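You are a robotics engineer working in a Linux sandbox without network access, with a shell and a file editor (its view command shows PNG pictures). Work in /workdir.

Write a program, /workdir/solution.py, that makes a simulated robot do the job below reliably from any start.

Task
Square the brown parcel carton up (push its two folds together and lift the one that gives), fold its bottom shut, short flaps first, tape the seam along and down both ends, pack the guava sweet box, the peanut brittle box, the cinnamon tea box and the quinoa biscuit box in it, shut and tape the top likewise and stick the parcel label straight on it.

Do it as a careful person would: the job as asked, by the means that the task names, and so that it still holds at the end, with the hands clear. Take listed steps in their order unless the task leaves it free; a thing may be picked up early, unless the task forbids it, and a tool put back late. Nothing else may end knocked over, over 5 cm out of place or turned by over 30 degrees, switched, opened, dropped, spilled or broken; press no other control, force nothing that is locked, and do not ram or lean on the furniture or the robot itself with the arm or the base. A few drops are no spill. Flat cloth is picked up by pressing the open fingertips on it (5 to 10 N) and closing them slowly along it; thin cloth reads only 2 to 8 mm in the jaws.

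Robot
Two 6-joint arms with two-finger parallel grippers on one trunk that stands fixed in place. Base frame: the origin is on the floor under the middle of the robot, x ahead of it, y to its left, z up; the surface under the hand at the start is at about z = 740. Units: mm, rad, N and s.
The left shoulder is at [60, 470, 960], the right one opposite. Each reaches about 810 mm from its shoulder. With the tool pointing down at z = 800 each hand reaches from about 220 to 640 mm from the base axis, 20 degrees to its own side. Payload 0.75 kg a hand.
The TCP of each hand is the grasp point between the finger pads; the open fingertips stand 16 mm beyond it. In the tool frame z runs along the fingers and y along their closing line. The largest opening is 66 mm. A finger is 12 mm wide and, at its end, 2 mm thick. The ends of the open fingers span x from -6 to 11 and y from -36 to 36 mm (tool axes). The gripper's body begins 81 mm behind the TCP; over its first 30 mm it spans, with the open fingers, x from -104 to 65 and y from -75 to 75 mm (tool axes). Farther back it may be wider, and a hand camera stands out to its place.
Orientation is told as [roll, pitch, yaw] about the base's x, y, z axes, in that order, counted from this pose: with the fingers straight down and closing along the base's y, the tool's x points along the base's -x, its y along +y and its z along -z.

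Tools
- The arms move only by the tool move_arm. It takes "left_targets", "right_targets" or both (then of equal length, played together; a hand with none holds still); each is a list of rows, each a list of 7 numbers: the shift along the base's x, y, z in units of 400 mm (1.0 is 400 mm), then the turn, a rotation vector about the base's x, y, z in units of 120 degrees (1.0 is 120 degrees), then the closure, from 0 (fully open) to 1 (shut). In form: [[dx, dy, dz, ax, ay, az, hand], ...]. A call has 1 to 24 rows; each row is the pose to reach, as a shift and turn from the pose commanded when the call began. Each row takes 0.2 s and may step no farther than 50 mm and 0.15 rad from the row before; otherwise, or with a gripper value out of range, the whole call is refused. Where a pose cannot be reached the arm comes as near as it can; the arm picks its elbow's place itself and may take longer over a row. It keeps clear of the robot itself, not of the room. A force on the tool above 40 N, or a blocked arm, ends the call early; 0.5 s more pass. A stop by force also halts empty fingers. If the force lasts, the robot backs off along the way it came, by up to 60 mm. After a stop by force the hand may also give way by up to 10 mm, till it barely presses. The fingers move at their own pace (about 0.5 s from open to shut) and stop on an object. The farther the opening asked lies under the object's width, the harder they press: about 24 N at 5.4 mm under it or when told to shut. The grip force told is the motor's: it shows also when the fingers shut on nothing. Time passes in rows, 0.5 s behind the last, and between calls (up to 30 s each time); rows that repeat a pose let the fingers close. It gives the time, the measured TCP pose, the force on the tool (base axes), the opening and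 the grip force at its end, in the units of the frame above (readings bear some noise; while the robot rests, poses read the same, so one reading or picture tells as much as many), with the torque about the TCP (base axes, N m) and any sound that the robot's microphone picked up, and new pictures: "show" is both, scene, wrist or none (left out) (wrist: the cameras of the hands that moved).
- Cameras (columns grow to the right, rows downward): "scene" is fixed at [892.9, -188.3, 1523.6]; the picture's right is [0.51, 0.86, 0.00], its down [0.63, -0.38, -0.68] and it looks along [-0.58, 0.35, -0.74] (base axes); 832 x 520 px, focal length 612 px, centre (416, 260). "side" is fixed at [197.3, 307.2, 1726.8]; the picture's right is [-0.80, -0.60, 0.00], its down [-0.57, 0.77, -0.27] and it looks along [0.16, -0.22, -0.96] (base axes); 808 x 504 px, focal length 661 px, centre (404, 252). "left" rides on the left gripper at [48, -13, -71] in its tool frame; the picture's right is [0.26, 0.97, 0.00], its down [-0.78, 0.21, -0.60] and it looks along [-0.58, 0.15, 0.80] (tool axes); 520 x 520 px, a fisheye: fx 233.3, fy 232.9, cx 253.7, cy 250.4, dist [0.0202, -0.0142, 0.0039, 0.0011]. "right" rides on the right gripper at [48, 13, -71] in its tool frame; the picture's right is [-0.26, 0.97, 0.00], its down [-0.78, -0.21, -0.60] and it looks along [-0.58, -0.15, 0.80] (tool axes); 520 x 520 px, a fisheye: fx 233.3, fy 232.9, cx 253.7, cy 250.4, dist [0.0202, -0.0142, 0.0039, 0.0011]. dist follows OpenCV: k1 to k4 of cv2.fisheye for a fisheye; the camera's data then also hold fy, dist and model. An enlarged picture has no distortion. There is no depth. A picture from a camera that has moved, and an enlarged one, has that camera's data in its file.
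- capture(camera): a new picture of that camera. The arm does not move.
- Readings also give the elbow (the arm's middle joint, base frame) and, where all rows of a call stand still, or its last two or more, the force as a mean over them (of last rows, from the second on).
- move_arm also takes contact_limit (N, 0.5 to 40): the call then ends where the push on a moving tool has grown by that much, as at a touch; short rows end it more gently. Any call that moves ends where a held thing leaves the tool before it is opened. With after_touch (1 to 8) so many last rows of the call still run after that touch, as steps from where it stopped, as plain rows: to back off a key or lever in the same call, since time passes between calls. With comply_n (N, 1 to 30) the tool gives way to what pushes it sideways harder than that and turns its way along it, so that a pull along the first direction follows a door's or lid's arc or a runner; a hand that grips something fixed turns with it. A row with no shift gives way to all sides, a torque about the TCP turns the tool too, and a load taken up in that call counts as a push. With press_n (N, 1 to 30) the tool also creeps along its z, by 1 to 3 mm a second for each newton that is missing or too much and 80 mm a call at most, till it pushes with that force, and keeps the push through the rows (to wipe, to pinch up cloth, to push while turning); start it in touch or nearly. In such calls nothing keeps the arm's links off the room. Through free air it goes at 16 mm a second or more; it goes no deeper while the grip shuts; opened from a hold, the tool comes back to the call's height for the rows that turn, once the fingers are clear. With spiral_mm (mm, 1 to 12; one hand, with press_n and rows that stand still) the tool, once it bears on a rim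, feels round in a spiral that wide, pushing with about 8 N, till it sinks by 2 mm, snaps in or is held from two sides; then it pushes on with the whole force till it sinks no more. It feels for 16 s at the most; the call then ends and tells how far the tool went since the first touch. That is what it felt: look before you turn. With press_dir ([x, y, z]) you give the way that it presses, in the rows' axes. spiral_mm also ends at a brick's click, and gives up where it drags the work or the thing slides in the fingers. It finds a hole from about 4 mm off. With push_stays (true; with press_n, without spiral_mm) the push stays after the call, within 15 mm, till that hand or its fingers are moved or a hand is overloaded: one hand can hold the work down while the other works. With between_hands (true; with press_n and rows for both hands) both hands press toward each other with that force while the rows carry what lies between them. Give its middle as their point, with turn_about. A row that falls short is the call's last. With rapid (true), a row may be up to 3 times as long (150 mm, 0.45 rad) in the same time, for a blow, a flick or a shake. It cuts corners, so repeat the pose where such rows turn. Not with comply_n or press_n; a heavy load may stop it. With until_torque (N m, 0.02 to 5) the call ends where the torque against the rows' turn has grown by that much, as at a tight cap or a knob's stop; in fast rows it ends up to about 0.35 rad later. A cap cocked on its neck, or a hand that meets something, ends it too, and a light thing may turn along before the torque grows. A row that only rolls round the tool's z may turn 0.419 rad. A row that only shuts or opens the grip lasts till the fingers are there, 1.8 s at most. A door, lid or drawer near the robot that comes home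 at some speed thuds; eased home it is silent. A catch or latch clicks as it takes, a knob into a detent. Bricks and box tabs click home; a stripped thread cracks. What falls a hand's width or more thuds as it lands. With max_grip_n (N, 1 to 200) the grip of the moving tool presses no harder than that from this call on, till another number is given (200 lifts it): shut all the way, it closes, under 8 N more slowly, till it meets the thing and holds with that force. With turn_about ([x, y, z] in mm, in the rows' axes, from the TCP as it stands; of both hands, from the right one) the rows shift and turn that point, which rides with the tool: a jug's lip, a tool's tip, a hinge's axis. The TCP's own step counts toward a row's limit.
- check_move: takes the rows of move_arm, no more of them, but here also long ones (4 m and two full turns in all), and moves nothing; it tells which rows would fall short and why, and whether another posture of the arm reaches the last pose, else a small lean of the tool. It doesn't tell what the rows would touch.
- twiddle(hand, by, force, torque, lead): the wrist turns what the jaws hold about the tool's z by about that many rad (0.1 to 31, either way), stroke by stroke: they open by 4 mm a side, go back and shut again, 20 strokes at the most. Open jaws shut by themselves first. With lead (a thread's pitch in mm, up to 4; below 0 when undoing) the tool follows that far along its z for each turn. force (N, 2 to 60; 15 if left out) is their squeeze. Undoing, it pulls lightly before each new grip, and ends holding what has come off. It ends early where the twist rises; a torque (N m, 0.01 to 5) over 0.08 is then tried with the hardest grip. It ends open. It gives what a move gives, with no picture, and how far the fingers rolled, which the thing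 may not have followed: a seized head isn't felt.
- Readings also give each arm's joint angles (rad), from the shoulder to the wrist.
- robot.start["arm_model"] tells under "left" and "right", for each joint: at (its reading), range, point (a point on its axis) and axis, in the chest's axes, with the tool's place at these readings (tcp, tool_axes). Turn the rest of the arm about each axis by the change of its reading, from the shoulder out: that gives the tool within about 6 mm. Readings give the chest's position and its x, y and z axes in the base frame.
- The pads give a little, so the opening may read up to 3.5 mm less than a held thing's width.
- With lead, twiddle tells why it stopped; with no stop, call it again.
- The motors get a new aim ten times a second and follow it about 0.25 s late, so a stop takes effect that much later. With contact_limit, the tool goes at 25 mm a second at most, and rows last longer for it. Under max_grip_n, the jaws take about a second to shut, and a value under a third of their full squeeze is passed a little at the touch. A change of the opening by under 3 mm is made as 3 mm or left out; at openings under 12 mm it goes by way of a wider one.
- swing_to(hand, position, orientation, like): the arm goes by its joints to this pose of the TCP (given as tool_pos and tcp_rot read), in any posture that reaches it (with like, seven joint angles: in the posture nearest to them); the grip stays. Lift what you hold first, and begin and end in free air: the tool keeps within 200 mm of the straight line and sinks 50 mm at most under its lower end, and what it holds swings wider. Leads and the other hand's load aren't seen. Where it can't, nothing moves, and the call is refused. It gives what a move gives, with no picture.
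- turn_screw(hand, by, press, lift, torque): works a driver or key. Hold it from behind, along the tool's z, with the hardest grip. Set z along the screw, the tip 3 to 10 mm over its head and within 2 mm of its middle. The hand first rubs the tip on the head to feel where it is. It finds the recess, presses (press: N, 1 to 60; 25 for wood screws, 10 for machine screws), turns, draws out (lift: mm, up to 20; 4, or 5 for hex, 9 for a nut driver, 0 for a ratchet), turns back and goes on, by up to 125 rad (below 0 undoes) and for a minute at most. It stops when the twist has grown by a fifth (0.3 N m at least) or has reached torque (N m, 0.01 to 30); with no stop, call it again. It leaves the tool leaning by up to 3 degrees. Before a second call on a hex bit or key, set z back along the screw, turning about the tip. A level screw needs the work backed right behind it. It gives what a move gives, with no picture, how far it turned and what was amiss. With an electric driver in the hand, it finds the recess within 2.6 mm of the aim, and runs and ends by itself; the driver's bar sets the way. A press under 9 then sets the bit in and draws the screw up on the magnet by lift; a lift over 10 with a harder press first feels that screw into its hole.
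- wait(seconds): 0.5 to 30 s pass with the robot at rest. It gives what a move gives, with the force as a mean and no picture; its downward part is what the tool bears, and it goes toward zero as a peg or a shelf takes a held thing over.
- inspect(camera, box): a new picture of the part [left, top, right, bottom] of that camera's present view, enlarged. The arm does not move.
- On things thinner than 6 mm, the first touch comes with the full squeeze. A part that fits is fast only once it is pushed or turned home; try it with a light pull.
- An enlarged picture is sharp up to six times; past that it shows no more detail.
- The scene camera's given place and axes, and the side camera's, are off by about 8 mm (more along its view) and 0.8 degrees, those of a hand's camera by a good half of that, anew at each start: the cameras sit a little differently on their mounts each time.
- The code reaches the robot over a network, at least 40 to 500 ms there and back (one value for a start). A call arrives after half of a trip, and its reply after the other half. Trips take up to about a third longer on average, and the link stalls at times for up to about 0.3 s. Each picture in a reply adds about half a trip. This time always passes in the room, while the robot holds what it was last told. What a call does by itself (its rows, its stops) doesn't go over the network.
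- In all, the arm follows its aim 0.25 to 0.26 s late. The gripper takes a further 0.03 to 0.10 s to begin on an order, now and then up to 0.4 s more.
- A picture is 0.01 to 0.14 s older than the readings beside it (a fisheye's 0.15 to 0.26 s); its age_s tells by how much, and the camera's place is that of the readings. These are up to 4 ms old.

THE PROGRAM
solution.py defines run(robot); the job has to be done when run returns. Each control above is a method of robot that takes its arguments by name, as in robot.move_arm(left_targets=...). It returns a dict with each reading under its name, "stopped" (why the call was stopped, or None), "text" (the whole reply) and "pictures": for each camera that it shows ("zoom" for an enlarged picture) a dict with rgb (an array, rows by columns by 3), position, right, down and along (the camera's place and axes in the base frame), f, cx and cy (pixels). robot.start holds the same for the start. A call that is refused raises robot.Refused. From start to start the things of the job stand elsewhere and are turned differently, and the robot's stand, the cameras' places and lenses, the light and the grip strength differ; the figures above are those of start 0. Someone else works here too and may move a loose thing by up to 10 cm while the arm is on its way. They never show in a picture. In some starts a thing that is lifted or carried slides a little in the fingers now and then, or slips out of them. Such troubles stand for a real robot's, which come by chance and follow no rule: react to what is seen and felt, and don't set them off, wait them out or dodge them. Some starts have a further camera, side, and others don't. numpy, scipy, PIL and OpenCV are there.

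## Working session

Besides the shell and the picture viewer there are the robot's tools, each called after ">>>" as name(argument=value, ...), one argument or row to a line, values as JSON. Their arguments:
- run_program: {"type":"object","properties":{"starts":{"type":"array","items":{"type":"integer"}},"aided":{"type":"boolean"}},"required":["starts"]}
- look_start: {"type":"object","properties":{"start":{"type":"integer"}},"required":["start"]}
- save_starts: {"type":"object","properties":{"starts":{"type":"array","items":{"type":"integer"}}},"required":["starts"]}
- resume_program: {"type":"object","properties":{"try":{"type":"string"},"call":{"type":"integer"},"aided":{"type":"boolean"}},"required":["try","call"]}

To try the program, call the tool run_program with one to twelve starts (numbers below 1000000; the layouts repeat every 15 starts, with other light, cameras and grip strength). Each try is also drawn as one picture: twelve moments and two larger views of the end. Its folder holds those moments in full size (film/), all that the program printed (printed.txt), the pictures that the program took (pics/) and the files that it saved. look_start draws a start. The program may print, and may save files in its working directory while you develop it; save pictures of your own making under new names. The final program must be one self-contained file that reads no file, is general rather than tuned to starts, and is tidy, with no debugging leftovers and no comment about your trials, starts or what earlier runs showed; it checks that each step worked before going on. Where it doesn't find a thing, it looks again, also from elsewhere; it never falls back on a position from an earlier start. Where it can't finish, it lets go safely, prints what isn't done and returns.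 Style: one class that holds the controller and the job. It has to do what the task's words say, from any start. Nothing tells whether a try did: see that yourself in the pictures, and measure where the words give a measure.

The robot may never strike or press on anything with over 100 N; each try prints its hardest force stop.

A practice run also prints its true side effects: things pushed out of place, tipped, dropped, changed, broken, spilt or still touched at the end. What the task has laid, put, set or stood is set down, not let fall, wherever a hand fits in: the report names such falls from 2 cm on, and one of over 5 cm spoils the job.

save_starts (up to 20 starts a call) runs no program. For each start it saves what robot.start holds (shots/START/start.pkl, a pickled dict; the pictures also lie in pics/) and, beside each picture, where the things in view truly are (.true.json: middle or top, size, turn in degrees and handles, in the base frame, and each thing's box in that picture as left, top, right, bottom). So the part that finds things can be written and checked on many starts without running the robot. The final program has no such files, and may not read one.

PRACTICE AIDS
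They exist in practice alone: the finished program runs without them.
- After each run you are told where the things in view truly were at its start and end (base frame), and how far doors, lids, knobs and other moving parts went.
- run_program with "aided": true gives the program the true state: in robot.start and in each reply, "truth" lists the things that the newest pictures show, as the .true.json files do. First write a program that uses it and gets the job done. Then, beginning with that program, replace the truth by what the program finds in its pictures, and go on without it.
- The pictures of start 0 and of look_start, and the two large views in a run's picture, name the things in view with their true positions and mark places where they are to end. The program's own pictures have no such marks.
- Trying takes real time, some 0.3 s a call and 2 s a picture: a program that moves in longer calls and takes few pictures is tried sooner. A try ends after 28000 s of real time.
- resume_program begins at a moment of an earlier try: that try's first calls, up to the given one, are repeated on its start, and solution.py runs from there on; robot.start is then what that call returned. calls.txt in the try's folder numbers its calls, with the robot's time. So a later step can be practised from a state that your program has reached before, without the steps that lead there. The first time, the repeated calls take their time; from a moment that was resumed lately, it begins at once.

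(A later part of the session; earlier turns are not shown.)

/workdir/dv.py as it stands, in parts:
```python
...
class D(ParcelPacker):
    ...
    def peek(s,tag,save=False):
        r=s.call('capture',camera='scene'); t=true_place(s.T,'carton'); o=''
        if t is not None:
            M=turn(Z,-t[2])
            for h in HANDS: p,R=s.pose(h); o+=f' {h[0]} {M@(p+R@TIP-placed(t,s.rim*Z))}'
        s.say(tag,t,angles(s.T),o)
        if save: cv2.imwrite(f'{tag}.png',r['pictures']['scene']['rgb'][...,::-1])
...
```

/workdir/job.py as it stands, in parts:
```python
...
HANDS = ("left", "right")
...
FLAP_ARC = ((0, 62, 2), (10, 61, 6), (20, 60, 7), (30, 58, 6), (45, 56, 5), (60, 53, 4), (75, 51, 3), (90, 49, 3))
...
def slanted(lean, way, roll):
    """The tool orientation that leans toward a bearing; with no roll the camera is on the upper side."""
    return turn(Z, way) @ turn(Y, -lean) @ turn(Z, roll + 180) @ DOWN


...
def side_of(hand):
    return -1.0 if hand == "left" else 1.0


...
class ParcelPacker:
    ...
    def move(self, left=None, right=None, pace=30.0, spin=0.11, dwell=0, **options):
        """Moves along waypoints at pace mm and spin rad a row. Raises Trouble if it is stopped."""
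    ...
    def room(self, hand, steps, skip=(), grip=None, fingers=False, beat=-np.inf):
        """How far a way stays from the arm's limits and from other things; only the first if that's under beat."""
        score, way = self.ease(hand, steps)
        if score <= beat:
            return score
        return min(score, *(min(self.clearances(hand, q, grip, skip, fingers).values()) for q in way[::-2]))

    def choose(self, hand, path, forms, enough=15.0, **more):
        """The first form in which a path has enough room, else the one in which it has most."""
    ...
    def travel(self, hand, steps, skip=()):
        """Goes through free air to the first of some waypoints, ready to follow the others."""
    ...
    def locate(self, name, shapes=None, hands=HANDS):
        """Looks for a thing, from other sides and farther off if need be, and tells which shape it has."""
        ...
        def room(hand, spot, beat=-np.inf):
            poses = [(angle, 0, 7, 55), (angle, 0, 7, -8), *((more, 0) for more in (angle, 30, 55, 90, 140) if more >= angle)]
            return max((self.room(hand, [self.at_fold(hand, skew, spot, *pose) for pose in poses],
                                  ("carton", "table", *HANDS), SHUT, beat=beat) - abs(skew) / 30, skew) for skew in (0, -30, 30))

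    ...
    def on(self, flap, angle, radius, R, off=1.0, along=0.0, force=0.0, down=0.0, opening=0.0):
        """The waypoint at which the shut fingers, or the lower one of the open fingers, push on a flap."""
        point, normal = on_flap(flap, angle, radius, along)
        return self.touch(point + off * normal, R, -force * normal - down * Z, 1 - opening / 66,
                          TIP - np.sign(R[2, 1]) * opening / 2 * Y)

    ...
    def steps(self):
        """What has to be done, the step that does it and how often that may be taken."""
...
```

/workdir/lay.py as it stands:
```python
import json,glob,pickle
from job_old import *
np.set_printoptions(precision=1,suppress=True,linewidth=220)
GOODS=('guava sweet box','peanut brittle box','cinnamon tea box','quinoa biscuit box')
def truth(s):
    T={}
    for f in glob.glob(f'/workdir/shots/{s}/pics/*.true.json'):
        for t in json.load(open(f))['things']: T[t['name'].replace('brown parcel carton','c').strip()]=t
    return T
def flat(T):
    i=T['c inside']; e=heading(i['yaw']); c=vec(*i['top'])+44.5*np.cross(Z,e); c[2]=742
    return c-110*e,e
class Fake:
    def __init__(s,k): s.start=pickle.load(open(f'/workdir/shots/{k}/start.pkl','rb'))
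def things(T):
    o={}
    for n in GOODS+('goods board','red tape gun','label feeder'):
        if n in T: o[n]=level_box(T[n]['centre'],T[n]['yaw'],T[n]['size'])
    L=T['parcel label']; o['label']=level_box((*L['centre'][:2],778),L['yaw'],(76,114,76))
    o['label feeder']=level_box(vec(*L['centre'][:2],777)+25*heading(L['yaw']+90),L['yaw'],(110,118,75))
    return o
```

>>> run_program(
  starts=[2,4,8,13],
  aided=true,
)

```text
start 2: the program ran to its end; ended at 311 s after 136 calls; force stops 0; side effects: none; picture: runs/064_start2/film.png
truly, at the start (base frame, mm): brown parcel carton middle [387.0, 307.0, 742.0], turned -94.0 degrees; guava sweet box middle [353.0, -47.0, 768.0], turned -91.0 degrees; brown parcel carton inside top [342.0, 310.0, 818.0], turned -94.0 degrees; peanut brittle box middle [352.0, -159.0, 766.0], turned -91.0 degrees; cinnamon tea box middle [439.0, -47.0, 769.0], turned -91.0 degrees; quinoa biscuit box middle [438.0, -159.0, 767.0], turned -91.0 degrees; parcel label middle [536.0, -27.0, 815.0], turned -91.0 degrees; brown parcel carton left bottom flap middle [304.0, 348.0, 748.0], turned to 0.0 degrees (shut 90.0, open 0.0); brown parcel carton left wall middle [389.0, 342.0, 748.0], turned to 2.0 degrees (shut 90.0, open 0.0); brown parcel carton front bottom flap middle [298.0, 313.0, 742.0], turned to 0.0 degrees (shut 90.0, open 0.0); brown parcel carton left top flap middle [474.0, 337.0, 748.0], turned to 0.0 degrees (shut 90.0, open 0.0); goods board middle [395.0, -103.0, 744.0], turned -91.0 degrees; brown parcel carton front top flap middle [475.0, 302.0, 742.0], turned to 0.0 degrees (shut 90.0, open 0.0); brown parcel carton right bottom flap middle [291.0, 128.0, 744.0], turned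 to -0.0 degrees (shut 90.0, open 0.0); brown parcel carton back bottom flap middle [289.0, 163.0, 751.0], turned to 0.0 degrees (shut 90.0, open 0.0); brown parcel carton back wall middle [378.0, 158.0, 751.0], turned to 178.0 degrees (shut 90.0, open 0.0)
truly, at the end (base frame, mm): brown parcel carton middle [389.0, 240.0, 866.0], turned -73.0 degrees; guava sweet box middle [353.0, -47.0, 768.0], turned -91.0 degrees; brown parcel carton inside top [462.0, 263.0, 911.0], turned -73.0 degrees; peanut brittle box middle [352.0, -159.0, 766.0], turned -91.0 degrees; cinnamon tea box middle [439.0, -47.0, 769.0], turned -91.0 degrees; quinoa biscuit box middle [438.0, -159.0, 767.0], turned -91.0 degrees; parcel label middle [536.0, -27.0, 815.0], turned -91.0 degrees; brown parcel carton left bottom flap middle [432.0, 334.0, 951.0], turned to 1.2 degrees (shut 90.0, open 0.0); brown parcel carton front bottom flap middle [389.0, 241.0, 955.0], turned to 1.4 degrees (shut 90.0, open 0.0); brown parcel carton back bottom flap middle [540.0, 216.0, 955.0], turned to -0.0 degrees (shut 90.0, open 0.0); brown parcel carton left wall middle [432.0, 335.0, 866.0], turned to 62.7 degrees (shut 90.0, open 0.0); brown parcel carton right bottom flap middle [497.0, 122.0, 951.0], turned to 0.7 degrees (shut 90.0, open 0.0); brown parcel carton back wall middle [540.0, 216.0, 866.0], turned to 117.3 degrees (shut 90.0, open 0.0); brown parcel carton left top flap middle [432.0, 335.0, 782.0], turned to 0.0 degrees (shut 90.0, open 0.0); brown parcel carton right wall middle [497.0, 121.0, 866.0], turned to 62.7 degrees (shut 90.0, open 0.0); brown parcel carton front top flap middle [388.0, 240.0, 778.0], turned to -1.1 degrees (shut 90.0, open 0.0)
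truly, parts that move: brown parcel carton left bottom flap turns from 90 (shut) to 0 (open) degrees: 0 at the start, 0 to 1.6 on the way, 1.2 at the end; brown parcel carton left wall turns from 90 (shut) to 0 (open) degrees: 2 at the start, 2 to 135 on the way, 62.7 at the end; brown parcel carton front bottom flap turns from 90 (shut) to 0 (open) degrees: 0 at the start, -0.4 to 2 on the way, 1.4 at the end; brown parcel carton left top flap turns from 90 (shut) to 0 (open) degrees: 0 at the start, 0 to 0 on the way, 0 at the end; brown parcel carton front top flap turns from 90 (shut) to 0 (open) degrees: 0 at the start, -2.3 to 0.6 on the way, -1.1 at the end; brown parcel carton right bottom flap turns from 90 (shut) to 0 (open) degrees: -0 at the start, -0 to 0.7 on the way, 0.7 at the end; brown parcel carton back bottom flap turns from 90 (shut) to 0 (open) degrees: 0 at the start, -4.9 to 1.1 on the way, -0 at the end; brown parcel carton back wall turns from 90 (shut) to 0 (open) degrees: 178 at the start, 45 to 178 on the way, 117.3 at the end
  79 TROUBLE the carton has moved [('<lambda>', 1549), ('stand_up', 1063), ('confirm', 879)]
  90 TROUBLE the carton has moved [('<lambda>', 1549), ('stand_up', 1063), ('confirm', 879)]
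 136 TROUBLE the carton cannot be found [('fold_short', 1144), ('locate', 872)]
 136 FAILED fold the bottom's short flaps 
 136 END stage 3 t=311

start 4: the program ran to its end; ended at 288 s after 123 calls; force stops 0; side effects: none; picture: runs/064_start4/film.png
truly, at the start (base frame, mm): guava sweet box middle [361.0, -20.0, 768.0], turned -84.0 degrees; brown parcel carton inside top [444.0, 338.0, 818.0], turned -109.0 degrees; peanut brittle box middle [372.0, -132.0, 766.0], turned -84.0 degrees; cinnamon tea box middle [446.0, -12.0, 769.0], turned -84.0 degrees; quinoa biscuit box middle [457.0, -123.0, 767.0], turned -84.0 degrees; parcel label middle [576.0, 3.0, 815.0], turned -82.0 degrees; brown parcel carton left bottom flap middle [417.0, 384.0, 748.0], turned to 0.0 degrees (shut 90.0, open 0.0); brown parcel carton front bottom flap middle [402.0, 352.0, 742.0], turned to 0.0 degrees (shut 90.0, open 0.0); brown parcel carton left wall middle [497.0, 356.0, 748.0], turned to 2.0 degrees (shut 90.0, open 0.0); brown parcel carton left top flap middle [578.0, 328.0, 748.0], turned to 0.0 degrees (shut 90.0, open 0.0); brown parcel carton front top flap middle [570.0, 294.0, 742.0], turned to 0.0 degrees (shut 90.0, open 0.0); red tape gun middle [501.0, 618.0, 769.0], turned 3.0 degrees; brown parcel carton back bottom flap middle [353.0, 210.0, 751.0], turned to 0.0 degrees (shut 90.0, open 0.0); brown parcel carton back wall middle [437.0, 181.0, 751.0], turned to 178.0 degrees (shut 90.0, open 0.0); goods board middle [409.0, -72.0, 744.0], turned -84.0 degrees; brown parcel carton right bottom flap middle [345.0, 176.0, 744.0], turned to -0.0 degrees (shut 90.0, open 0.0)
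truly, at the end (base frame, mm): brown parcel carton middle [389.0, 240.0, 866.0], turned -73.0 degrees; guava sweet box middle [361.0, -20.0, 768.0], turned -84.0 degrees; brown parcel carton inside top [462.0, 263.0, 911.0], turned -73.0 degrees; peanut brittle box middle [372.0, -132.0, 766.0], turned -84.0 degrees; cinnamon tea box middle [446.0, -12.0, 769.0], turned -84.0 degrees; quinoa biscuit box middle [457.0, -123.0, 767.0], turned -84.0 degrees; parcel label middle [576.0, 3.0, 815.0], turned -82.0 degrees; brown parcel carton left bottom flap middle [432.0, 334.0, 951.0], turned to 1.0 degrees (shut 90.0, open 0.0); brown parcel carton front bottom flap middle [390.0, 241.0, 955.0], turned to 1.4 degrees (shut 90.0, open 0.0); brown parcel carton right bottom flap middle [497.0, 121.0, 951.0], turned to 0.7 degrees (shut 90.0, open 0.0); brown parcel carton back bottom flap middle [540.0, 215.0, 955.0], turned to -0.5 degrees (shut 90.0, open 0.0); brown parcel carton left wall middle [432.0, 335.0, 866.0], turned to 62.5 degrees (shut 90.0, open 0.0); brown parcel carton right wall middle [497.0, 121.0, 866.0], turned to 62.5 degrees (shut 90.0, open 0.0); brown parcel carton front top flap middle [388.0, 240.0, 778.0], turned to -1.0 degrees (shut 90.0, open 0.0); brown parcel carton back wall middle [540.0, 215.0, 866.0], turned to 117.5 degrees (shut 90.0, open 0.0); brown parcel carton right top flap middle [497.0, 121.0, 782.0], turned to -0.0 degrees (shut 90.0, open 0.0)
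truly, parts that move: brown parcel carton left bottom flap turns from 90 (shut) to 0 (open) degrees: 0 at the start, 0 to 1.5 on the way, 1 at the end; brown parcel carton front bottom flap turns from 90 (shut) to 0 (open) degrees: 0 at the start, -0.6 to 2.1 on the way, 1.4 at the end; brown parcel carton left wall turns from 90 (shut) to 0 (open) degrees: 2 at the start, 2 to 135 on the way, 62.5 at the end; brown parcel carton left top flap turns from 90 (shut) to 0 (open) degrees: 0 at the start, 0 to 0 on the way, 0 at the end; brown parcel carton front top flap turns from 90 (shut) to 0 (open) degrees: 0 at the start, -2.6 to 0.4 on the way, -1 at the end; brown parcel carton back bottom flap turns from 90 (shut) to 0 (open) degrees: 0 at the start, -4.3 to 1.1 on the way, -0.5 at the end; brown parcel carton back wall turns from 90 (shut) to 0 (open) degrees: 178 at the start, 45 to 178 on the way, 117.5 at the end; brown parcel carton right bottom flap turns from 90 (shut) to 0 (open) degrees: -0 at the start, -0 to 0.7 on the way, 0.7 at the end
 123 TROUBLE the carton cannot be found [('fold_short', 1144), ('locate', 872)]
 123 FAILED fold the bottom's short flaps 
 123 END stage 3 t=287

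start 8: the program ran to its end; ended at 332 s after 126 calls; force stops 0; side effects: none; picture: runs/064_start8/film.png
truly, at the start (base frame, mm): brown parcel carton middle [523.0, 269.0, 742.0], turned -120.0 degrees; guava sweet box middle [429.0, -81.0, 768.0], turned -111.0 degrees; brown parcel carton inside top [484.0, 291.0, 818.0], turned -120.0 degrees; peanut brittle box middle [389.0, -186.0, 766.0], turned -111.0 degrees; cinnamon tea box middle [509.0, -112.0, 769.0], turned -111.0 degrees; quinoa biscuit box middle [469.0, -217.0, 767.0], turned -111.0 degrees; parcel label middle [646.0, -82.0, 815.0], turned -88.0 degrees; brown parcel carton back bottom flap middle [371.0, 183.0, 751.0], turned to 0.0 degrees (shut 90.0, open 0.0); brown parcel carton right bottom flap middle [357.0, 151.0, 744.0], turned to -0.0 degrees (shut 90.0, open 0.0); brown parcel carton back wall middle [448.0, 139.0, 751.0], turned to 178.0 degrees (shut 90.0, open 0.0); brown parcel carton right wall middle [431.0, 108.0, 744.0], turned to 2.0 degrees (shut 90.0, open 0.0); brown parcel carton front bottom flap middle [446.0, 313.0, 742.0], turned to 0.0 degrees (shut 90.0, open 0.0); goods board middle [449.0, -149.0, 744.0], turned -111.0 degrees; brown parcel carton left bottom flap middle [466.0, 342.0, 748.0], turned to 0.0 degrees (shut 90.0, open 0.0); brown parcel carton back top flap middle [526.0, 95.0, 751.0], turned to 0.0 degrees (shut 90.0, open 0.0); brown parcel carton left wall middle [540.0, 299.0, 748.0], turned to 2.0 degrees (shut 90.0, open 0.0)
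truly, at the end (base frame, mm): brown parcel carton middle [429.0, 195.0, 742.0], turned -115.0 degrees; guava sweet box middle [429.0, -81.0, 768.0], turned -111.0 degrees; brown parcel carton inside top [389.0, 214.0, 818.0], turned -115.0 degrees; peanut brittle box middle [389.0, -186.0, 766.0], turned -111.0 degrees; cinnamon tea box middle [509.0, -112.0, 769.0], turned -111.0 degrees; quinoa biscuit box middle [469.0, -217.0, 767.0], turned -111.0 degrees; parcel label middle [646.0, -82.0, 815.0], turned -88.0 degrees; brown parcel carton back bottom flap middle [338.0, 210.0, 893.0], turned to 0.0 degrees (shut 90.0, open 0.0); brown parcel carton right bottom flap middle [299.0, 118.0, 817.0], turned to -0.0 degrees (shut 90.0, open 0.0); brown parcel carton back wall middle [418.0, 172.0, 893.0], turned to 99.9 degrees (shut 90.0, open 0.0); brown parcel carton left bottom flap middle [394.0, 321.0, 818.0], turned to 0.0 degrees (shut 90.0, open 0.0); brown parcel carton front bottom flap middle [349.0, 233.0, 742.0], turned to 0.0 degrees (shut 90.0, open 0.0); brown parcel carton right wall middle [376.0, 83.0, 817.0], turned to 80.1 degrees (shut 90.0, open 0.0); brown parcel carton left wall middle [471.0, 285.0, 818.0], turned to 80.1 degrees (shut 90.0, open 0.0); brown parcel carton back top flap middle [499.0, 135.0, 893.0], turned to 0.0 degrees (shut 90.0, open 0.0); brown parcel carton right top flap middle [453.0, 47.0, 817.0], turned to -0.0 degrees (shut 90.0, open 0.0)
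truly, parts that move: brown parcel carton back bottom flap turns from 90 (shut) to 0 (open) degrees: 0 at the start, 0 to 0 on the way, 0 at the end; brown parcel carton right bottom flap turns from 90 (shut) to 0 (open) degrees: -0 at the start, -0 to -0 on the way, -0 at the end; brown parcel carton back wall turns from 90 (shut) to 0 (open) degrees: 178 at the start, 45 to 178 on the way, 99.9 at the end; brown parcel carton right wall turns from 90 (shut) to 0 (open) degrees: 2 at the start, 2 to 135 on the way, 80.1 at the end; brown parcel carton front bottom flap turns from 90 (shut) to 0 (open) degrees: 0 at the start, 0 to 0 on the way, 0 at the end; brown parcel carton left bottom flap turns from 90 (shut) to 0 (open) degrees: 0 at the start, 0 to 0 on the way, 0 at the end; brown parcel carton back top flap turns from 90 (shut) to 0 (open) degrees: 0 at the start, 0 to 0 on the way, 0 at the end; brown parcel carton left wall turns from 90 (shut) to 0 (open) degrees: 2 at the start, 2 to 135 on the way, 80.1 at the end
  82 TROUBLE the carton has moved [('<lambda>', 1549), ('stand_up', 1063), ('confirm', 879)]
  93 TROUBLE the carton has moved [('<lambda>', 1549), ('stand_up', 1063), ('confirm', 879)]
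 104 TROUBLE the carton has moved [('<lambda>', 1549), ('stand_up', 1063), ('confirm', 879)]
 115 TROUBLE the carton has moved [('<lambda>', 1549), ('stand_up', 1063), ('confirm', 879)]
 126 TROUBLE the carton has moved [('<lambda>', 1549), ('stand_up', 1063), ('confirm', 879)]
 126 FAILED stand it bottom up the carton has moved
 126 END stage 2 t=332

start 13: the program ran to its end; ended at 288 s after 108 calls; force stops 0; side effects: none; picture: runs/064_start13/film.png
truly, at the start (base frame, mm): guava sweet box middle [447.0, -311.0, 768.0], turned 88.0 degrees; brown parcel carton inside top [443.0, 248.0, 818.0], turned -115.0 degrees; peanut brittle box middle [451.0, -199.0, 766.0], turned 88.0 degrees; cinnamon tea box middle [361.0, -308.0, 769.0], turned 88.0 degrees; quinoa biscuit box middle [365.0, -196.0, 767.0], turned 88.0 degrees; parcel label middle [593.0, -101.0, 815.0], turned -84.0 degrees; brown parcel carton back bottom flap middle [339.0, 131.0, 751.0], turned to 0.0 degrees (shut 90.0, open 0.0); brown parcel carton right bottom flap middle [328.0, 97.0, 744.0], turned to -0.0 degrees (shut 90.0, open 0.0); goods board middle [406.0, -253.0, 744.0], turned 88.0 degrees; brown parcel carton back wall middle [420.0, 93.0, 751.0], turned to 178.0 degrees (shut 90.0, open 0.0); brown parcel carton right wall middle [405.0, 61.0, 744.0], turned to 2.0 degrees (shut 90.0, open 0.0); brown parcel carton front bottom flap middle [403.0, 266.0, 742.0], turned to 0.0 degrees (shut 90.0, open 0.0); brown parcel carton back top flap middle [500.0, 55.0, 751.0], turned to 0.0 degrees (shut 90.0, open 0.0); brown parcel carton left bottom flap middle [421.0, 297.0, 748.0], turned to 0.0 degrees (shut 90.0, open 0.0); brown parcel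 carton right top flap middle [482.0, 25.0, 744.0], turned to -0.0 degrees (shut 90.0, open 0.0); brown parcel carton left wall middle [498.0, 261.0, 748.0], turned to 2.0 degrees (shut 90.0, open 0.0)
truly, at the end (base frame, mm): brown parcel carton middle [347.0, 277.0, 866.0], turned -101.0 degrees; guava sweet box middle [447.0, -311.0, 768.0], turned 88.0 degrees; brown parcel carton inside top [422.0, 263.0, 911.0], turned -101.0 degrees; peanut brittle box middle [451.0, -199.0, 766.0], turned 88.0 degrees; cinnamon tea box middle [361.0, -308.0, 769.0], turned 88.0 degrees; quinoa biscuit box middle [365.0, -196.0, 767.0], turned 88.0 degrees; parcel label middle [593.0, -101.0, 815.0], turned -84.0 degrees; brown parcel carton back bottom flap middle [496.0, 236.0, 955.0], turned to -1.4 degrees (shut 90.0, open 0.0); brown parcel carton right bottom flap middle [399.0, 147.0, 951.0], turned to -0.0 degrees (shut 90.0, open 0.0); brown parcel carton front bottom flap middle [347.0, 277.0, 955.0], turned to 0.0 degrees (shut 90.0, open 0.0); brown parcel carton back wall middle [495.0, 236.0, 866.0], turned to 94.5 degrees (shut 90.0, open 0.0); brown parcel carton left bottom flap middle [443.0, 367.0, 951.0], turned to 0.0 degrees (shut 90.0, open 0.0); brown parcel carton right wall middle [399.0, 147.0, 866.0], turned to 85.5 degrees (shut 90.0, open 0.0); brown parcel carton left wall middle [443.0, 367.0, 866.0], turned to 85.5 degrees (shut 90.0, open 0.0); brown parcel carton back top flap middle [495.0, 236.0, 778.0], turned to 0.1 degrees (shut 90.0, open 0.0); brown parcel carton right top flap middle [399.0, 147.0, 782.0], turned to -0.0 degrees (shut 90.0, open 0.0)
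truly, parts that move: brown parcel carton back bottom flap turns from 90 (shut) to 0 (open) degrees: 0 at the start, -4.8 to 1 on the way, -1.4 at the end; brown parcel carton right bottom flap turns from 90 (shut) to 0 (open) degrees: -0 at the start, -0 to -0 on the way, -0 at the end; brown parcel carton back wall turns from 90 (shut) to 0 (open) degrees: 178 at the start, 45 to 178 on the way, 94.5 at the end; brown parcel carton right wall turns from 90 (shut) to 0 (open) degrees: 2 at the start, 2 to 135 on the way, 85.5 at the end; brown parcel carton front bottom flap turns from 90 (shut) to 0 (open) degrees: 0 at the start, 0 to 0 on the way, 0 at the end; brown parcel carton back top flap turns from 90 (shut) to 0 (open) degrees: 0 at the start, 0 to 0.1 on the way, 0.1 at the end; brown parcel carton left bottom flap turns from 90 (shut) to 0 (open) degrees: 0 at the start, 0 to 0 on the way, 0 at the end; brown parcel carton right top flap turns from 90 (shut) to 0 (open) degrees: -0 at the start, -0 to -0 on the way, -0 at the end
  65 TROUBLE the carton has moved [('<lambda>', 1549), ('stand_up', 1063), ('confirm', 879)]
  74 TROUBLE the carton has moved [('<lambda>', 1549), ('stand_up', 1063), ('confirm', 879)]
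  83 TROUBLE the carton has moved [('<lambda>', 1549), ('stand_up', 1063), ('confirm', 879)]
  92 TROUBLE the carton has moved [('<lambda>', 1549), ('stand_up', 1063), ('confirm', 879)]
 108 FAILED stand it bottom up the carton has moved
 108 END stage 2 t=288
```

```bash
cd /workdir; grep -hE "conf|loca" runs/064_start{8,13,2}/log.txt | cut -c1-150 | grep -v "wall 2/"; ls runs/064_start4/*.ck; cat > solution.py <<'E'
import sys; sys.path.insert(0,'/workdir')
from dv import *
def run(robot):
    d=D(robot,'s03'); d.locate('carton')
    def path(hand, form):
        arc = [(angle, radius - angle / 30, 0, 2 + angle / 45) for angle, radius, _ in FLAP_ARC]
        R = slanted(form[0], 90 * side_of(hand), form[1])
        return [d.on(hand, angle, radius, R, off, force=force, opening=40) for angle, radius, off, force in
                ((0, 105, 14, 0), (0, 62, 14, 0), (0, 62, 5, 0), *arc, (50, 50, 2, 0), (30, 80, 30, 0), (0, 110, 25, 0))]
    paths=[]
    for h, leans in zip(HANDS, ((25, 35), (50, 55, 60))):
        f=d.choose(h, lambda form: path(h, form), product(leans, (-90, 90)), skip=("carton", *HANDS)); print(f)
        paths.append(path(h,f)); d.travel(h, paths[-1])
    d.move(*(steps[1] for steps in paths), pace=15); d.peek('a',True)
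    for i in range(2,7):
        d.move(*(steps[i] for steps in paths), pace=5,dwell=2); d.peek(f'b{i}',True)
        print([ (k,d.T[k]['centre'],d.T[k]['yaw']) for k in ('c left wall','c right wall') if k in d.T])
E
```

```text
  74   loca carton 5 [423.  181.7 -24.8] moved [ -3.8 -10.   -0.5] err [-0.5 -2.1  0.3] q59 s97 wall 80/80 b:0,-0,0,0 t:0,-0,?,0
  78   loca carton 0 [421.8 180.5 -24.6] moved [-1.2 -1.2  0.1] err [-1.9 -3.3  0.4] q58 s97 wall 80/80 b:0,-0,?,0 t:0,-0,?,0
  82   conf carton 0 [408.8 207.5 -32. ] moved [-13.   27.   -7.4] err [-14.9  23.6  -6.9] q61 s95 wall 80/80 b:0,-0,0,0 t:?,-0,?,0
  82 TROUBLE the carton has moved [('<lambda>', 1549), ('stand_up', 1063), ('confirm', 879)]
  88   loca carton 0 [423. 181. -25.] moved [ 14.2 -26.5   7. ] err [-0.6 -2.8  0.1] q59 s96 wall 80/80 b:0,-0,?,0 t:0,-0,?,0
  93   conf carton 0 [411.  210.5 -32.2] moved [-12.   29.5  -7.2] err [-12.6  26.6  -7.2] q56 s96 wall 80/80 b:0,-0,0,0 t:?,-0,?,0
  93 TROUBLE the carton has moved [('<lambda>', 1549), ('stand_up', 1063), ('confirm', 879)]
  99   loca carton 0 [421.8 180.5 -23.9] moved [ 10.8 -30.    8.4] err [-1.9 -3.3  1.2] q60 s97 wall 80/80 b:0,-0,?,0 t:0,-0,?,0
 104   conf carton 0 [409.3 206.2 -31.6] moved [-12.5  25.8  -7.8] err [-14.4  22.4  -6.5] q61 s96 wall 80/80 b:0,-0,0,0 t:?,-0,?,0
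 104 TROUBLE the carton has moved [('<lambda>', 1549), ('stand_up', 1063), ('confirm', 879)]
 110   loca carton 0 [420.5 180.7 -23.9] moved [ 11.2 -25.5   7.8] err [-3.1 -3.1  1.2] q58 s97 wall 80/80 b:0,-0,?,0 t:0,-0,?,0
 115   conf carton 0 [410.  207.7 -31.8] moved [-10.5  27.   -7.9] err [-13.6  23.9  -6.7] q59 s95 wall 80/80 b:0,-0,0,0 t:?,-0,?,0
 115 TROUBLE the carton has moved [('<lambda>', 1549), ('stand_up', 1063), ('confirm', 879)]
 121   loca carton 0 [422.  180.7 -24.4] moved [ 12.  -27.    7.4] err [-1.6 -3.1  0.7] q57 s97 wall 80/80 b:0,-0,?,0 t:0,-0,?,0
 126   conf carton 0 [417.3 200.2 -30.4] moved [-4.8 19.5 -6. ] err [-6.4 16.4 -5.3] q55 s96 wall 80/80 b:0,-0,0,0 t:?,-0,?,0
 126 TROUBLE the carton has moved [('<lambda>', 1549), ('stand_up', 1063), ('confirm', 879)]
  57   loca carton 5 [432.3 125.9 -26.6] moved [-6.8 -6.  -0.5] err [ 2.3  0.  -0.1] q70 s98 wall 87/87 b:0,-0,0,0 t:0,-0,0,0
  61   loca carton 0 [432.3 125.7 -26.6] moved [ 0.  -0.2  0. ] err [ 2.3 -0.3 -0.1] q69 s98 wall 87/87 b:0,-0,0,0 t:0,-0,?,0
  65   conf carton 0 [431.3 130.4 -30.1] moved [-1.   4.8 -3.5] err [ 1.3  4.5 -3.6] q56 s95 wall 87/87 b:0,-0,0,0 t:0,-0,?,0
  65 TROUBLE the carton has moved [('<lambda>', 1549), ('stand_up', 1063), ('confirm', 879)]
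  70   loca carton 0 [432.8 125.9 -26.4] moved [ 1.5 -4.5  3.8] err [ 2.8 -0.   0.2] q69 s98 wall 87/87 b:0,-0,0,0 t:0,-0,?,0
  74   conf carton 0 [430.8 129.7 -30.8] moved [-2.   3.8 -4.4] err [ 0.8  3.7 -4.2] q54 s97 wall 87/87 b:0,-0,0,0 t:0,-0,?,0
  74 TROUBLE the carton has moved [('<lambda>', 1549), ('stand_up', 1063), ('confirm', 879)]
  79   loca carton 0 [432.8 125.9 -27. ] moved [ 2.  -3.8  3.8] err [ 2.8 -0.  -0.5] q69 s97 wall 87/87 b:0,-0,0,0 t:0,-0,?,0
  83   conf carton 0 [431.1 130.2 -31. ] moved [-1.8  4.2 -4. ] err [ 1.   4.2 -4.5] q54 s96 wall 87/87 b:0,-0,0,0 t:0,-0,?,0
  83 TROUBLE the carton has moved [('<lambda>', 1549), ('stand_up', 1063), ('confirm', 879)]
  88   loca carton 0 [432.1 125.7 -26.5] moved [ 1.  -4.5  4.5] err [ 2.  -0.3  0. ] q70 s98 wall 87/87 b:0,-0,0,0 t:0,-0,?,0
  92   conf carton 0 [430.6 130.7 -31. ] moved [-1.5  5.  -4.5] err [ 0.5  4.7 -4.5] q55 s96 wall 87/87 b:0,-0,0,0 t:0,-0,?,0
  92 TROUBLE the carton has moved [('<lambda>', 1549), ('stand_up', 1063), ('confirm', 879)]
  97   loca carton 0 [432.6 126.2 -26.8] moved [ 2.  -4.5  4.2] err [ 2.5  0.2 -0.2] q68 s98 wall 87/87 b:0,-0,0,0 t:0,-0,?,0
 101   conf carton 0 [431.3 130.2 -30. ] moved [-1.2  4.  -3.2] err [ 1.3  4.2 -3.5] q57 s96 wall 87/87 b:0,-0,0,0 t:0,-0,?,0
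  71   loca carton 5 [399.5 194.5 -24.9] moved [ -6.  -10.5   0.5] err [-0.5  1.6  0.5] q68 s98 wall 85/85 b:0,-0,0,0 t:0,-0,?,0
  75   loca carton 0 [399.5 194.5 -24.2] moved [0.  0.  0.6] err [-0.5  1.6  1.1] q69 s98 wall 85/85 b:0,-0,?,0 t:0,-0,?,0
  79   conf carton 0 [395. 211. -32.] moved [-4.5 16.5 -7.8] err [-5.  18.1 -6.6] q58 s94 wall 85/85 b:0,-0,0,0 t:?,-0,?,0
  79 TROUBLE the carton has moved [('<lambda>', 1549), ('stand_up', 1063), ('confirm', 879)]
  85   loca carton 0 [400.  194.5 -24.8] moved [  5.  -16.5   7.2] err [0.  1.6 0.6] q69 s98 wall 85/85 b:0,-0,?,0 t:0,-0,?,0
  90   conf carton 0 [394.5 215.  -33. ] moved [-5.5 20.5 -8.2] err [-5.5 22.1 -7.6] q58 s93 wall 85/85 b:0,-0,0,0 t:?,-0,?,0
  90 TROUBLE the carton has moved [('<lambda>', 1549), ('stand_up', 1063), ('confirm', 879)]
  96   loca carton 0 [399.7 194.2 -24.5] moved [  5.2 -20.8   8.5] err [-0.2  1.3  0.8] q68 s98 wall 85/85 b:0,-0,?,0 t:0,-0,?,0
 101   conf carton 0 [396.7 191.2 -24.6] moved [-3.  -3.  -0.1] err [-3.3 -1.7  0.7] q55 s93 wall 85/85 b:0,-0,0,0 t:?,-0,?,0
 113   loca carton 1 [417.  259.  -11.4] moved [2.  1.  0.6] err [1.5 0.5 0.2] q62 s97 wall 84/84 b:0,-0,0,1 t:?,-0,1,?
 117   loca carton 0 [416.2 259.  -11.4] moved [-0.8  0.   0. ] err [0.8 0.5 0.2] q63 s97 wall 84/84 b:0,-0,0,1 t:?,-0,1,?
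 127   loca carton None [416.2 259.  -11.4] moved [0. 0. 0.] err [-48.3  31.  -28.8] q33 s95 wall 63/63 b:1,1,1,-0 t:?,-0,-1,?
 131   loca carton None [416.2 259.  -11.4] moved [0. 0. 0.] err [-48.2  31.  -28.8] q34 s92 wall 63/63 b:1,1,1,-0 t:?,-0,?,?
 136   loca carton None [416.2 259.  -11.4] moved [0. 0. 0.] err [-48.3  31.  -28.8] q40 s90 wall 63/63 b:1,1,1,-0 t:0,?,-1,?
 136 TROUBLE the carton cannot be found [('fold_short', 1144), ('locate', 872)]
runs/064_start4/s00_0.ck
runs/064_start4/s01_30.ck
runs/064_start4/s02_80.ck
runs/064_start4/s03_101.ck
```

>>> resume_program(
  try="064_start4",
  call=101,
  aided=true,
)

```text
start 4: the program crashed; ended at 257 s after 10 calls; force stops 0; side effects: none; picture: runs/065_start4/film.png
truly, at the start (base frame, mm): guava sweet box middle [361.0, -20.0, 768.0], turned -84.0 degrees; brown parcel carton inside top [444.0, 338.0, 818.0], turned -109.0 degrees; peanut brittle box middle [372.0, -132.0, 766.0], turned -84.0 degrees; cinnamon tea box middle [446.0, -12.0, 769.0], turned -84.0 degrees; quinoa biscuit box middle [457.0, -123.0, 767.0], turned -84.0 degrees; parcel label middle [576.0, 3.0, 815.0], turned -82.0 degrees; brown parcel carton left bottom flap middle [417.0, 384.0, 748.0], turned to 0.0 degrees (shut 90.0, open 0.0); brown parcel carton front bottom flap middle [402.0, 352.0, 742.0], turned to 0.0 degrees (shut 90.0, open 0.0); brown parcel carton left wall middle [497.0, 356.0, 748.0], turned to 2.0 degrees (shut 90.0, open 0.0); brown parcel carton left top flap middle [578.0, 328.0, 748.0], turned to 0.0 degrees (shut 90.0, open 0.0); brown parcel carton front top flap middle [570.0, 294.0, 742.0], turned to 0.0 degrees (shut 90.0, open 0.0); red tape gun middle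 [501.0, 618.0, 769.0], turned 3.0 degrees; brown parcel carton back bottom flap middle [353.0, 210.0, 751.0], turned to 0.0 degrees (shut 90.0, open 0.0); brown parcel carton back wall middle [437.0, 181.0, 751.0], turned to 178.0 degrees (shut 90.0, open 0.0); goods board middle [409.0, -72.0, 744.0], turned -84.0 degrees; brown parcel carton right bottom flap middle [345.0, 176.0, 744.0], turned to -0.0 degrees (shut 90.0, open 0.0)
truly, at the end (base frame, mm): brown parcel carton middle [341.0, 279.0, 866.0], turned -102.0 degrees; guava sweet box middle [361.0, -20.0, 768.0], turned -84.0 degrees; brown parcel carton inside top [416.0, 263.0, 911.0], turned -102.0 degrees; peanut brittle box middle [372.0, -132.0, 766.0], turned -84.0 degrees; cinnamon tea box middle [446.0, -12.0, 769.0], turned -84.0 degrees; quinoa biscuit box middle [457.0, -123.0, 767.0], turned -84.0 degrees; parcel label middle [576.0, 3.0, 815.0], turned -82.0 degrees; brown parcel carton left bottom flap middle [438.0, 366.0, 951.0], turned to 0.0 degrees (shut 90.0, open 0.0); brown parcel carton right bottom flap middle [391.0, 147.0, 951.0], turned to -0.0 degrees (shut 90.0, open 0.0); brown parcel carton left wall middle [438.0, 366.0, 866.0], turned to 84.6 degrees (shut 90.0, open 0.0); brown parcel carton right wall middle [391.0, 147.0, 866.0], turned to 84.6 degrees (shut 90.0, open 0.0); brown parcel carton front bottom flap middle [341.0, 279.0, 955.0], turned to 0.0 degrees (shut 90.0, open 0.0); brown parcel carton back bottom flap middle [489.0, 234.0, 955.0], turned to -0.5 degrees (shut 90.0, open 0.0); brown parcel carton back wall middle [488.0, 234.0, 866.0], turned to 95.4 degrees (shut 90.0, open 0.0); brown parcel carton left top flap middle [438.0, 366.0, 782.0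], turned to 0.0 degrees (shut 90.0, open 0.0); brown parcel carton right top flap middle [391.0, 147.0, 782.0], turned to -0.0 degrees (shut 90.0, open 0.0)
truly, parts that move: brown parcel carton left bottom flap turns from 90 (shut) to 0 (open) degrees: 0 at the start, 0 to 0 on the way, 0 at the end; brown parcel carton front bottom flap turns from 90 (shut) to 0 (open) degrees: 0 at the start, 0 to 0 on the way, 0 at the end; brown parcel carton left wall turns from 90 (shut) to 0 (open) degrees: 2 at the start, 2 to 135 on the way, 84.6 at the end; brown parcel carton left top flap turns from 90 (shut) to 0 (open) degrees: 0 at the start, 0 to 0 on the way, 0 at the end; brown parcel carton front top flap turns from 90 (shut) to 0 (open) degrees: 0 at the start, 0 to 0.4 on the way, 0.4 at the end; brown parcel carton back bottom flap turns from 90 (shut) to 0 (open) degrees: 0 at the start, -4.3 to 1.1 on the way, -0.5 at the end; brown parcel carton back wall turns from 90 (shut) to 0 (open) degrees: 178 at the start, 45 to 178 on the way, 95.4 at the end; brown parcel carton right bottom flap turns from 90 (shut) to 0 (open) degrees: -0 at the start, -0 to -0 on the way, -0 at the end
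resume /workdir/runs/064_start4/s03_101.ck
 105   loca carton 0 [419.  257.8 -11.5] moved [-0.5 -0.5  1. ] err [4.5 1.3 0.4] q69 s98 wall 85/85 b:0,-0,0,-0 t:?,-0,0,?
(25, -90)
(60, -90)
 109 a [414.5 256.5 -12. ] wall 85/85 b:0,-0,0,-0 t:0,-0,?,?  l [  2.5 112.8  65.8] r [   5.3 -115.3   76.9]
 111 b2 [414.5 256.5 -12. ] wall 85/85 b:0,-0,0,-0 t:0,-0,?,?  l [  2.  104.5  62.9] r [   5.8 -106.9   76.2]
Traceback (most recent call last):
  File "solution.py", line 17, in run
    print([ (k,d.T[k]['centre'],d.T[k]['yaw']) for k in ('c left wall','c right wall') if k in d.T])
                                ~~~~~~^^^^^^^
KeyError: 'yaw'
```

```bash
cd /workdir; cat ev.py | head -60
```

```text
"""offline re-evaluation of recorded finds"""
from dv import *
import lay
def loadview(dirn,n):
    v,png,st,T=pickle.load(open(f'{dirn}/view{n:04d}.pkl','rb')); v['rgb']=cv2.imdecode(png,1)[...,::-1].copy(); return v,st,T
def mk(st):
    d=ParcelPacker(lay.Fake(0)); d.__dict__.update({k:v for k,v in st.items()}); return d
def loadfind(f):
    name,ns,shapes,radius,st,T,who=pickle.load(open(f,'rb')); d=mk(st)
    return d,name,[d.place(loadview(os.path.dirname(f),n)[0]) for n in ns],shapes,radius,T,who
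def overlay(d,views,faces,out,maps=None,truth=None):
    ims=[]
    for i,v in enumerate(views):
        im=v['rgb'][...,::-1].copy()
        for F,c in((truth,(255,0,0)),(faces,(0,255,0))):
            if F is not None: cv2.drawContours(im,cv2.findContours(d.silhouette(v,F),cv2.RETR_LIST,cv2.CHAIN_APPROX_NONE)[0],-1,c,1)
        ims.append(im)
        if maps: ims.append(cv2.cvtColor((127+127*maps[i]).astype(np.uint8),cv2.COLOR_GRAY2BGR))
    cv2.imwrite(out,np.hstack(ims))
def jl(dn):
    f=open(dn+'/jl.pkl','rb'); L=[]
    while True:
        try: L.append(pickle.load(f))
        except EOFError: return L
def laststate(dn,before=9999):
    n=max(int(f[-8:-4]) for f in glob.glob(dn+'/view*.pkl') if int(f[-8:-4])<=before); return mk(loadview(dn,n)[1])
```

```bash
cd /workdir; sed -i "s/,d.T\[k\]\['yaw'\]//" solution.py
```

```text
(no output)
```

>>> resume_program(
  try="064_start4",
  call=101,
  aided=true,
)

```text
start 4: the program ran to its end; ended at 264 s after 18 calls; force stops 0; side effects: parcel left bottom is still touched; parcel right bottom is still touched; parcel front bottom is still touched; picture: runs/066_start4/film.png
truly, at the start (base frame, mm): guava sweet box middle [361.0, -20.0, 768.0], turned -84.0 degrees; brown parcel carton inside top [444.0, 338.0, 818.0], turned -109.0 degrees; peanut brittle box middle [372.0, -132.0, 766.0], turned -84.0 degrees; cinnamon tea box middle [446.0, -12.0, 769.0], turned -84.0 degrees; quinoa biscuit box middle [457.0, -123.0, 767.0], turned -84.0 degrees; parcel label middle [576.0, 3.0, 815.0], turned -82.0 degrees; brown parcel carton left bottom flap middle [417.0, 384.0, 748.0], turned to 0.0 degrees (shut 90.0, open 0.0); brown parcel carton front bottom flap middle [402.0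, 352.0, 742.0], turned to 0.0 degrees (shut 90.0, open 0.0); brown parcel carton left wall middle [497.0, 356.0, 748.0], turned to 2.0 degrees (shut 90.0, open 0.0); brown parcel carton left top flap middle [578.0, 328.0, 748.0], turned to 0.0 degrees (shut 90.0, open 0.0); brown parcel carton front top flap middle [570.0, 294.0, 742.0], turned to 0.0 degrees (shut 90.0, open 0.0); red tape gun middle [501.0, 618.0, 769.0], turned 3.0 degrees; brown parcel carton back bottom flap middle [353.0, 210.0, 751.0], turned to 0.0 degrees (shut 90.0, open 0.0); brown parcel carton back wall middle [437.0, 181.0, 751.0], turned to 178.0 degrees (shut 90.0, open 0.0); goods board middle [409.0, -72.0, 744.0], turned -84.0 degrees; brown parcel carton right bottom flap middle [345.0, 176.0, 744.0], turned to -0.0 degrees (shut 90.0, open 0.0)
truly, at the end (base frame, mm): brown parcel carton middle [383.0, 275.0, 866.0], turned -80.0 degrees; guava sweet box middle [361.0, -20.0, 768.0], turned -84.0 degrees; brown parcel carton inside top [459.0, 288.0, 911.0], turned -80.0 degrees; peanut brittle box middle [372.0, -132.0, 766.0], turned -84.0 degrees; cinnamon tea box middle [446.0, -12.0, 769.0], turned -84.0 degrees; quinoa biscuit box middle [457.0, -123.0, 767.0], turned -84.0 degrees; parcel label middle [576.0, 3.0, 815.0], turned -82.0 degrees; brown parcel carton left bottom flap middle [432.0, 347.0, 951.0], turned to 10.7 degrees (shut 90.0, open 0.0); brown parcel carton right bottom flap middle [473.0, 138.0, 951.0], turned to 8.3 degrees (shut 90.0, open 0.0); brown parcel carton front bottom flap middle [380.0, 275.0, 955.0], turned to -4.2 degrees (shut 90.0, open 0.0); brown parcel carton left wall middle [435.0, 354.0, 866.0], turned to 54.9 degrees (shut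 90.0, open 0.0); brown parcel carton back bottom flap middle [524.0, 212.0, 955.0], turned to -2.8 degrees (shut 90.0, open 0.0); brown parcel carton right wall middle [471.0, 133.0, 866.0], turned to 54.9 degrees (shut 90.0, open 0.0); brown parcel carton back wall middle [522.0, 212.0, 866.0], turned to 125.1 degrees (shut 90.0, open 0.0); brown parcel carton left top flap middle [435.0, 354.0, 782.0], turned to 0.0 degrees (shut 90.0, open 0.0); brown parcel carton right top flap middle [470.0, 133.0, 782.0], turned to -0.0 degrees (shut 90.0, open 0.0)
truly, parts that move: brown parcel carton left bottom flap turns from 90 (shut) to 0 (open) degrees: 0 at the start, 0 to 12.5 on the way, 10.7 at the end; brown parcel carton front bottom flap turns from 90 (shut) to 0 (open) degrees: 0 at the start, -4.2 to 0 on the way, -4.2 at the end; brown parcel carton left wall turns from 90 (shut) to 0 (open) degrees: 2 at the start, 2 to 84.6 on the way, 54.9 at the end; brown parcel carton left top flap turns from 90 (shut) to 0 (open) degrees: 0 at the start, 0 to 0 on the way, 0 at the end; brown parcel carton front top flap turns from 90 (shut) to 0 (open) degrees: 0 at the start, 0 to 0.4 on the way, 0.4 at the end; brown parcel carton back bottom flap turns from 90 (shut) to 0 (open) degrees: 0 at the start, -2.8 to 0 on the way, -2.8 at the end; brown parcel carton back wall turns from 90 (shut) to 0 (open) degrees: 178 at the start, 95.4 to 178 on the way, 125.1 at the end; brown parcel carton right bottom flap turns from 90 (shut) to 0 (open) degrees: -0 at the start, -0 to 11 on the way, 8.3 at the end
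resume /workdir/runs/064_start4/s03_101.ck
 105   loca carton 0 [419.  257.8 -12. ] moved [-0.5 -0.5  0.5] err [ 4.5  1.3 -0.1] q68 s98 wall 85/85 b:0,-0,0,-0 t:?,-0,0,?
(25, -90)
(60, -90)
 109 a [414.5 256.5 -12. ] wall 85/85 b:0,-0,0,-0 t:0,-0,?,?  l [  3.4 112.7  65.5] r [   4.3 -115.7   76. ]
 111 b2 [414.5 256.5 -12. ] wall 85/85 b:0,-0,0,-0 t:0,-0,?,?  l [  2.9 103.8  63.4] r [   5.4 -107.    75.3]
[('c left wall', [438.0, 366.0, 866.0]), ('c right wall', [391.0, 147.0, 866.0])]
 113 b3 [414.5 256.5 -12. ] wall 85/85 b:1,1,0,-0 t:0,-0,?,?  l [ 3.2 95.  65.2] r [   3.1 -101.4   75.5]
[('c left wall', [438.0, 366.0, 866.0]), ('c right wall', [391.0, 147.0, 866.0])]
 115 b4 [422.  255.5  -8.6] wall 83/83 b:7,7,0,-0 t:0,-0,?,?  l [ 1.4 88.3 65.1] r [ -7.4 -93.1  72.8]
[('c left wall', [439.0, 366.0, 866.0]), ('c right wall', [405.0, 145.0, 866.0])]
 117 b5 [438.5 254.5  -0.4] wall 74/74 b:12,11,-1,-0 t:0,-0,?,?  l [-2.6 82.7 62.7] r [-32.6 -81.3  69.2]
[('c left wall', [440.0, 366.0, 866.0]), ('c right wall', [437.0, 143.0, 866.0])]
 119 b6 [452.6 243.5   9.7] wall 55/55 b:11,8,-4,-3 t:0,-0,?,?  l [-4.9 85.7 57.4] r [-53.8 -55.1  61.9]
[('c left wall', [435.0, 354.0, 866.0]), ('c right wall', [471.0, 133.0, 866.0])]
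```

```bash
cd /workdir; cat > solution.py <<'E'
import sys; sys.path.insert(0,'/workdir')
from dv import *
def run(robot):
    d=D(robot,'s03'); d.locate('carton')
    def path(hand, form):
        arc = [(angle, radius - angle / 30, 1, 2 + angle / 45) for angle, radius, _ in FLAP_ARC]
        return [d.on(hand, angle, radius, slanted(max(80-angle,60), 90 * side_of(hand), form), off, force=force)._replace(grip=0.15) for angle, radius, off, force in
                ((0, 62, 25, 0), (0, 62, 14, 0), (0, 62, 5, 0), *arc, (50, 50, 2, 0), (30, 80, 30, 0), (0, 110, 25, 0))]
    paths=[]
    for h in HANDS:
        f=d.choose(h, lambda form: path(h, form), (0,180), skip=("carton", *HANDS)); print(f,d.room(h,path(h,f),skip=("carton", *HANDS)))
        paths.append(path(h,f)); d.travel(h, paths[-1])
    d.move(*(steps[1] for steps in paths), pace=15); d.peek('a',True)
    for i in range(2,len(paths[0])):
        d.move(*(steps[i] for steps in paths), pace=5,dwell=2); d.peek(f'b{i}',True)
E
```

```text
(no output)
```

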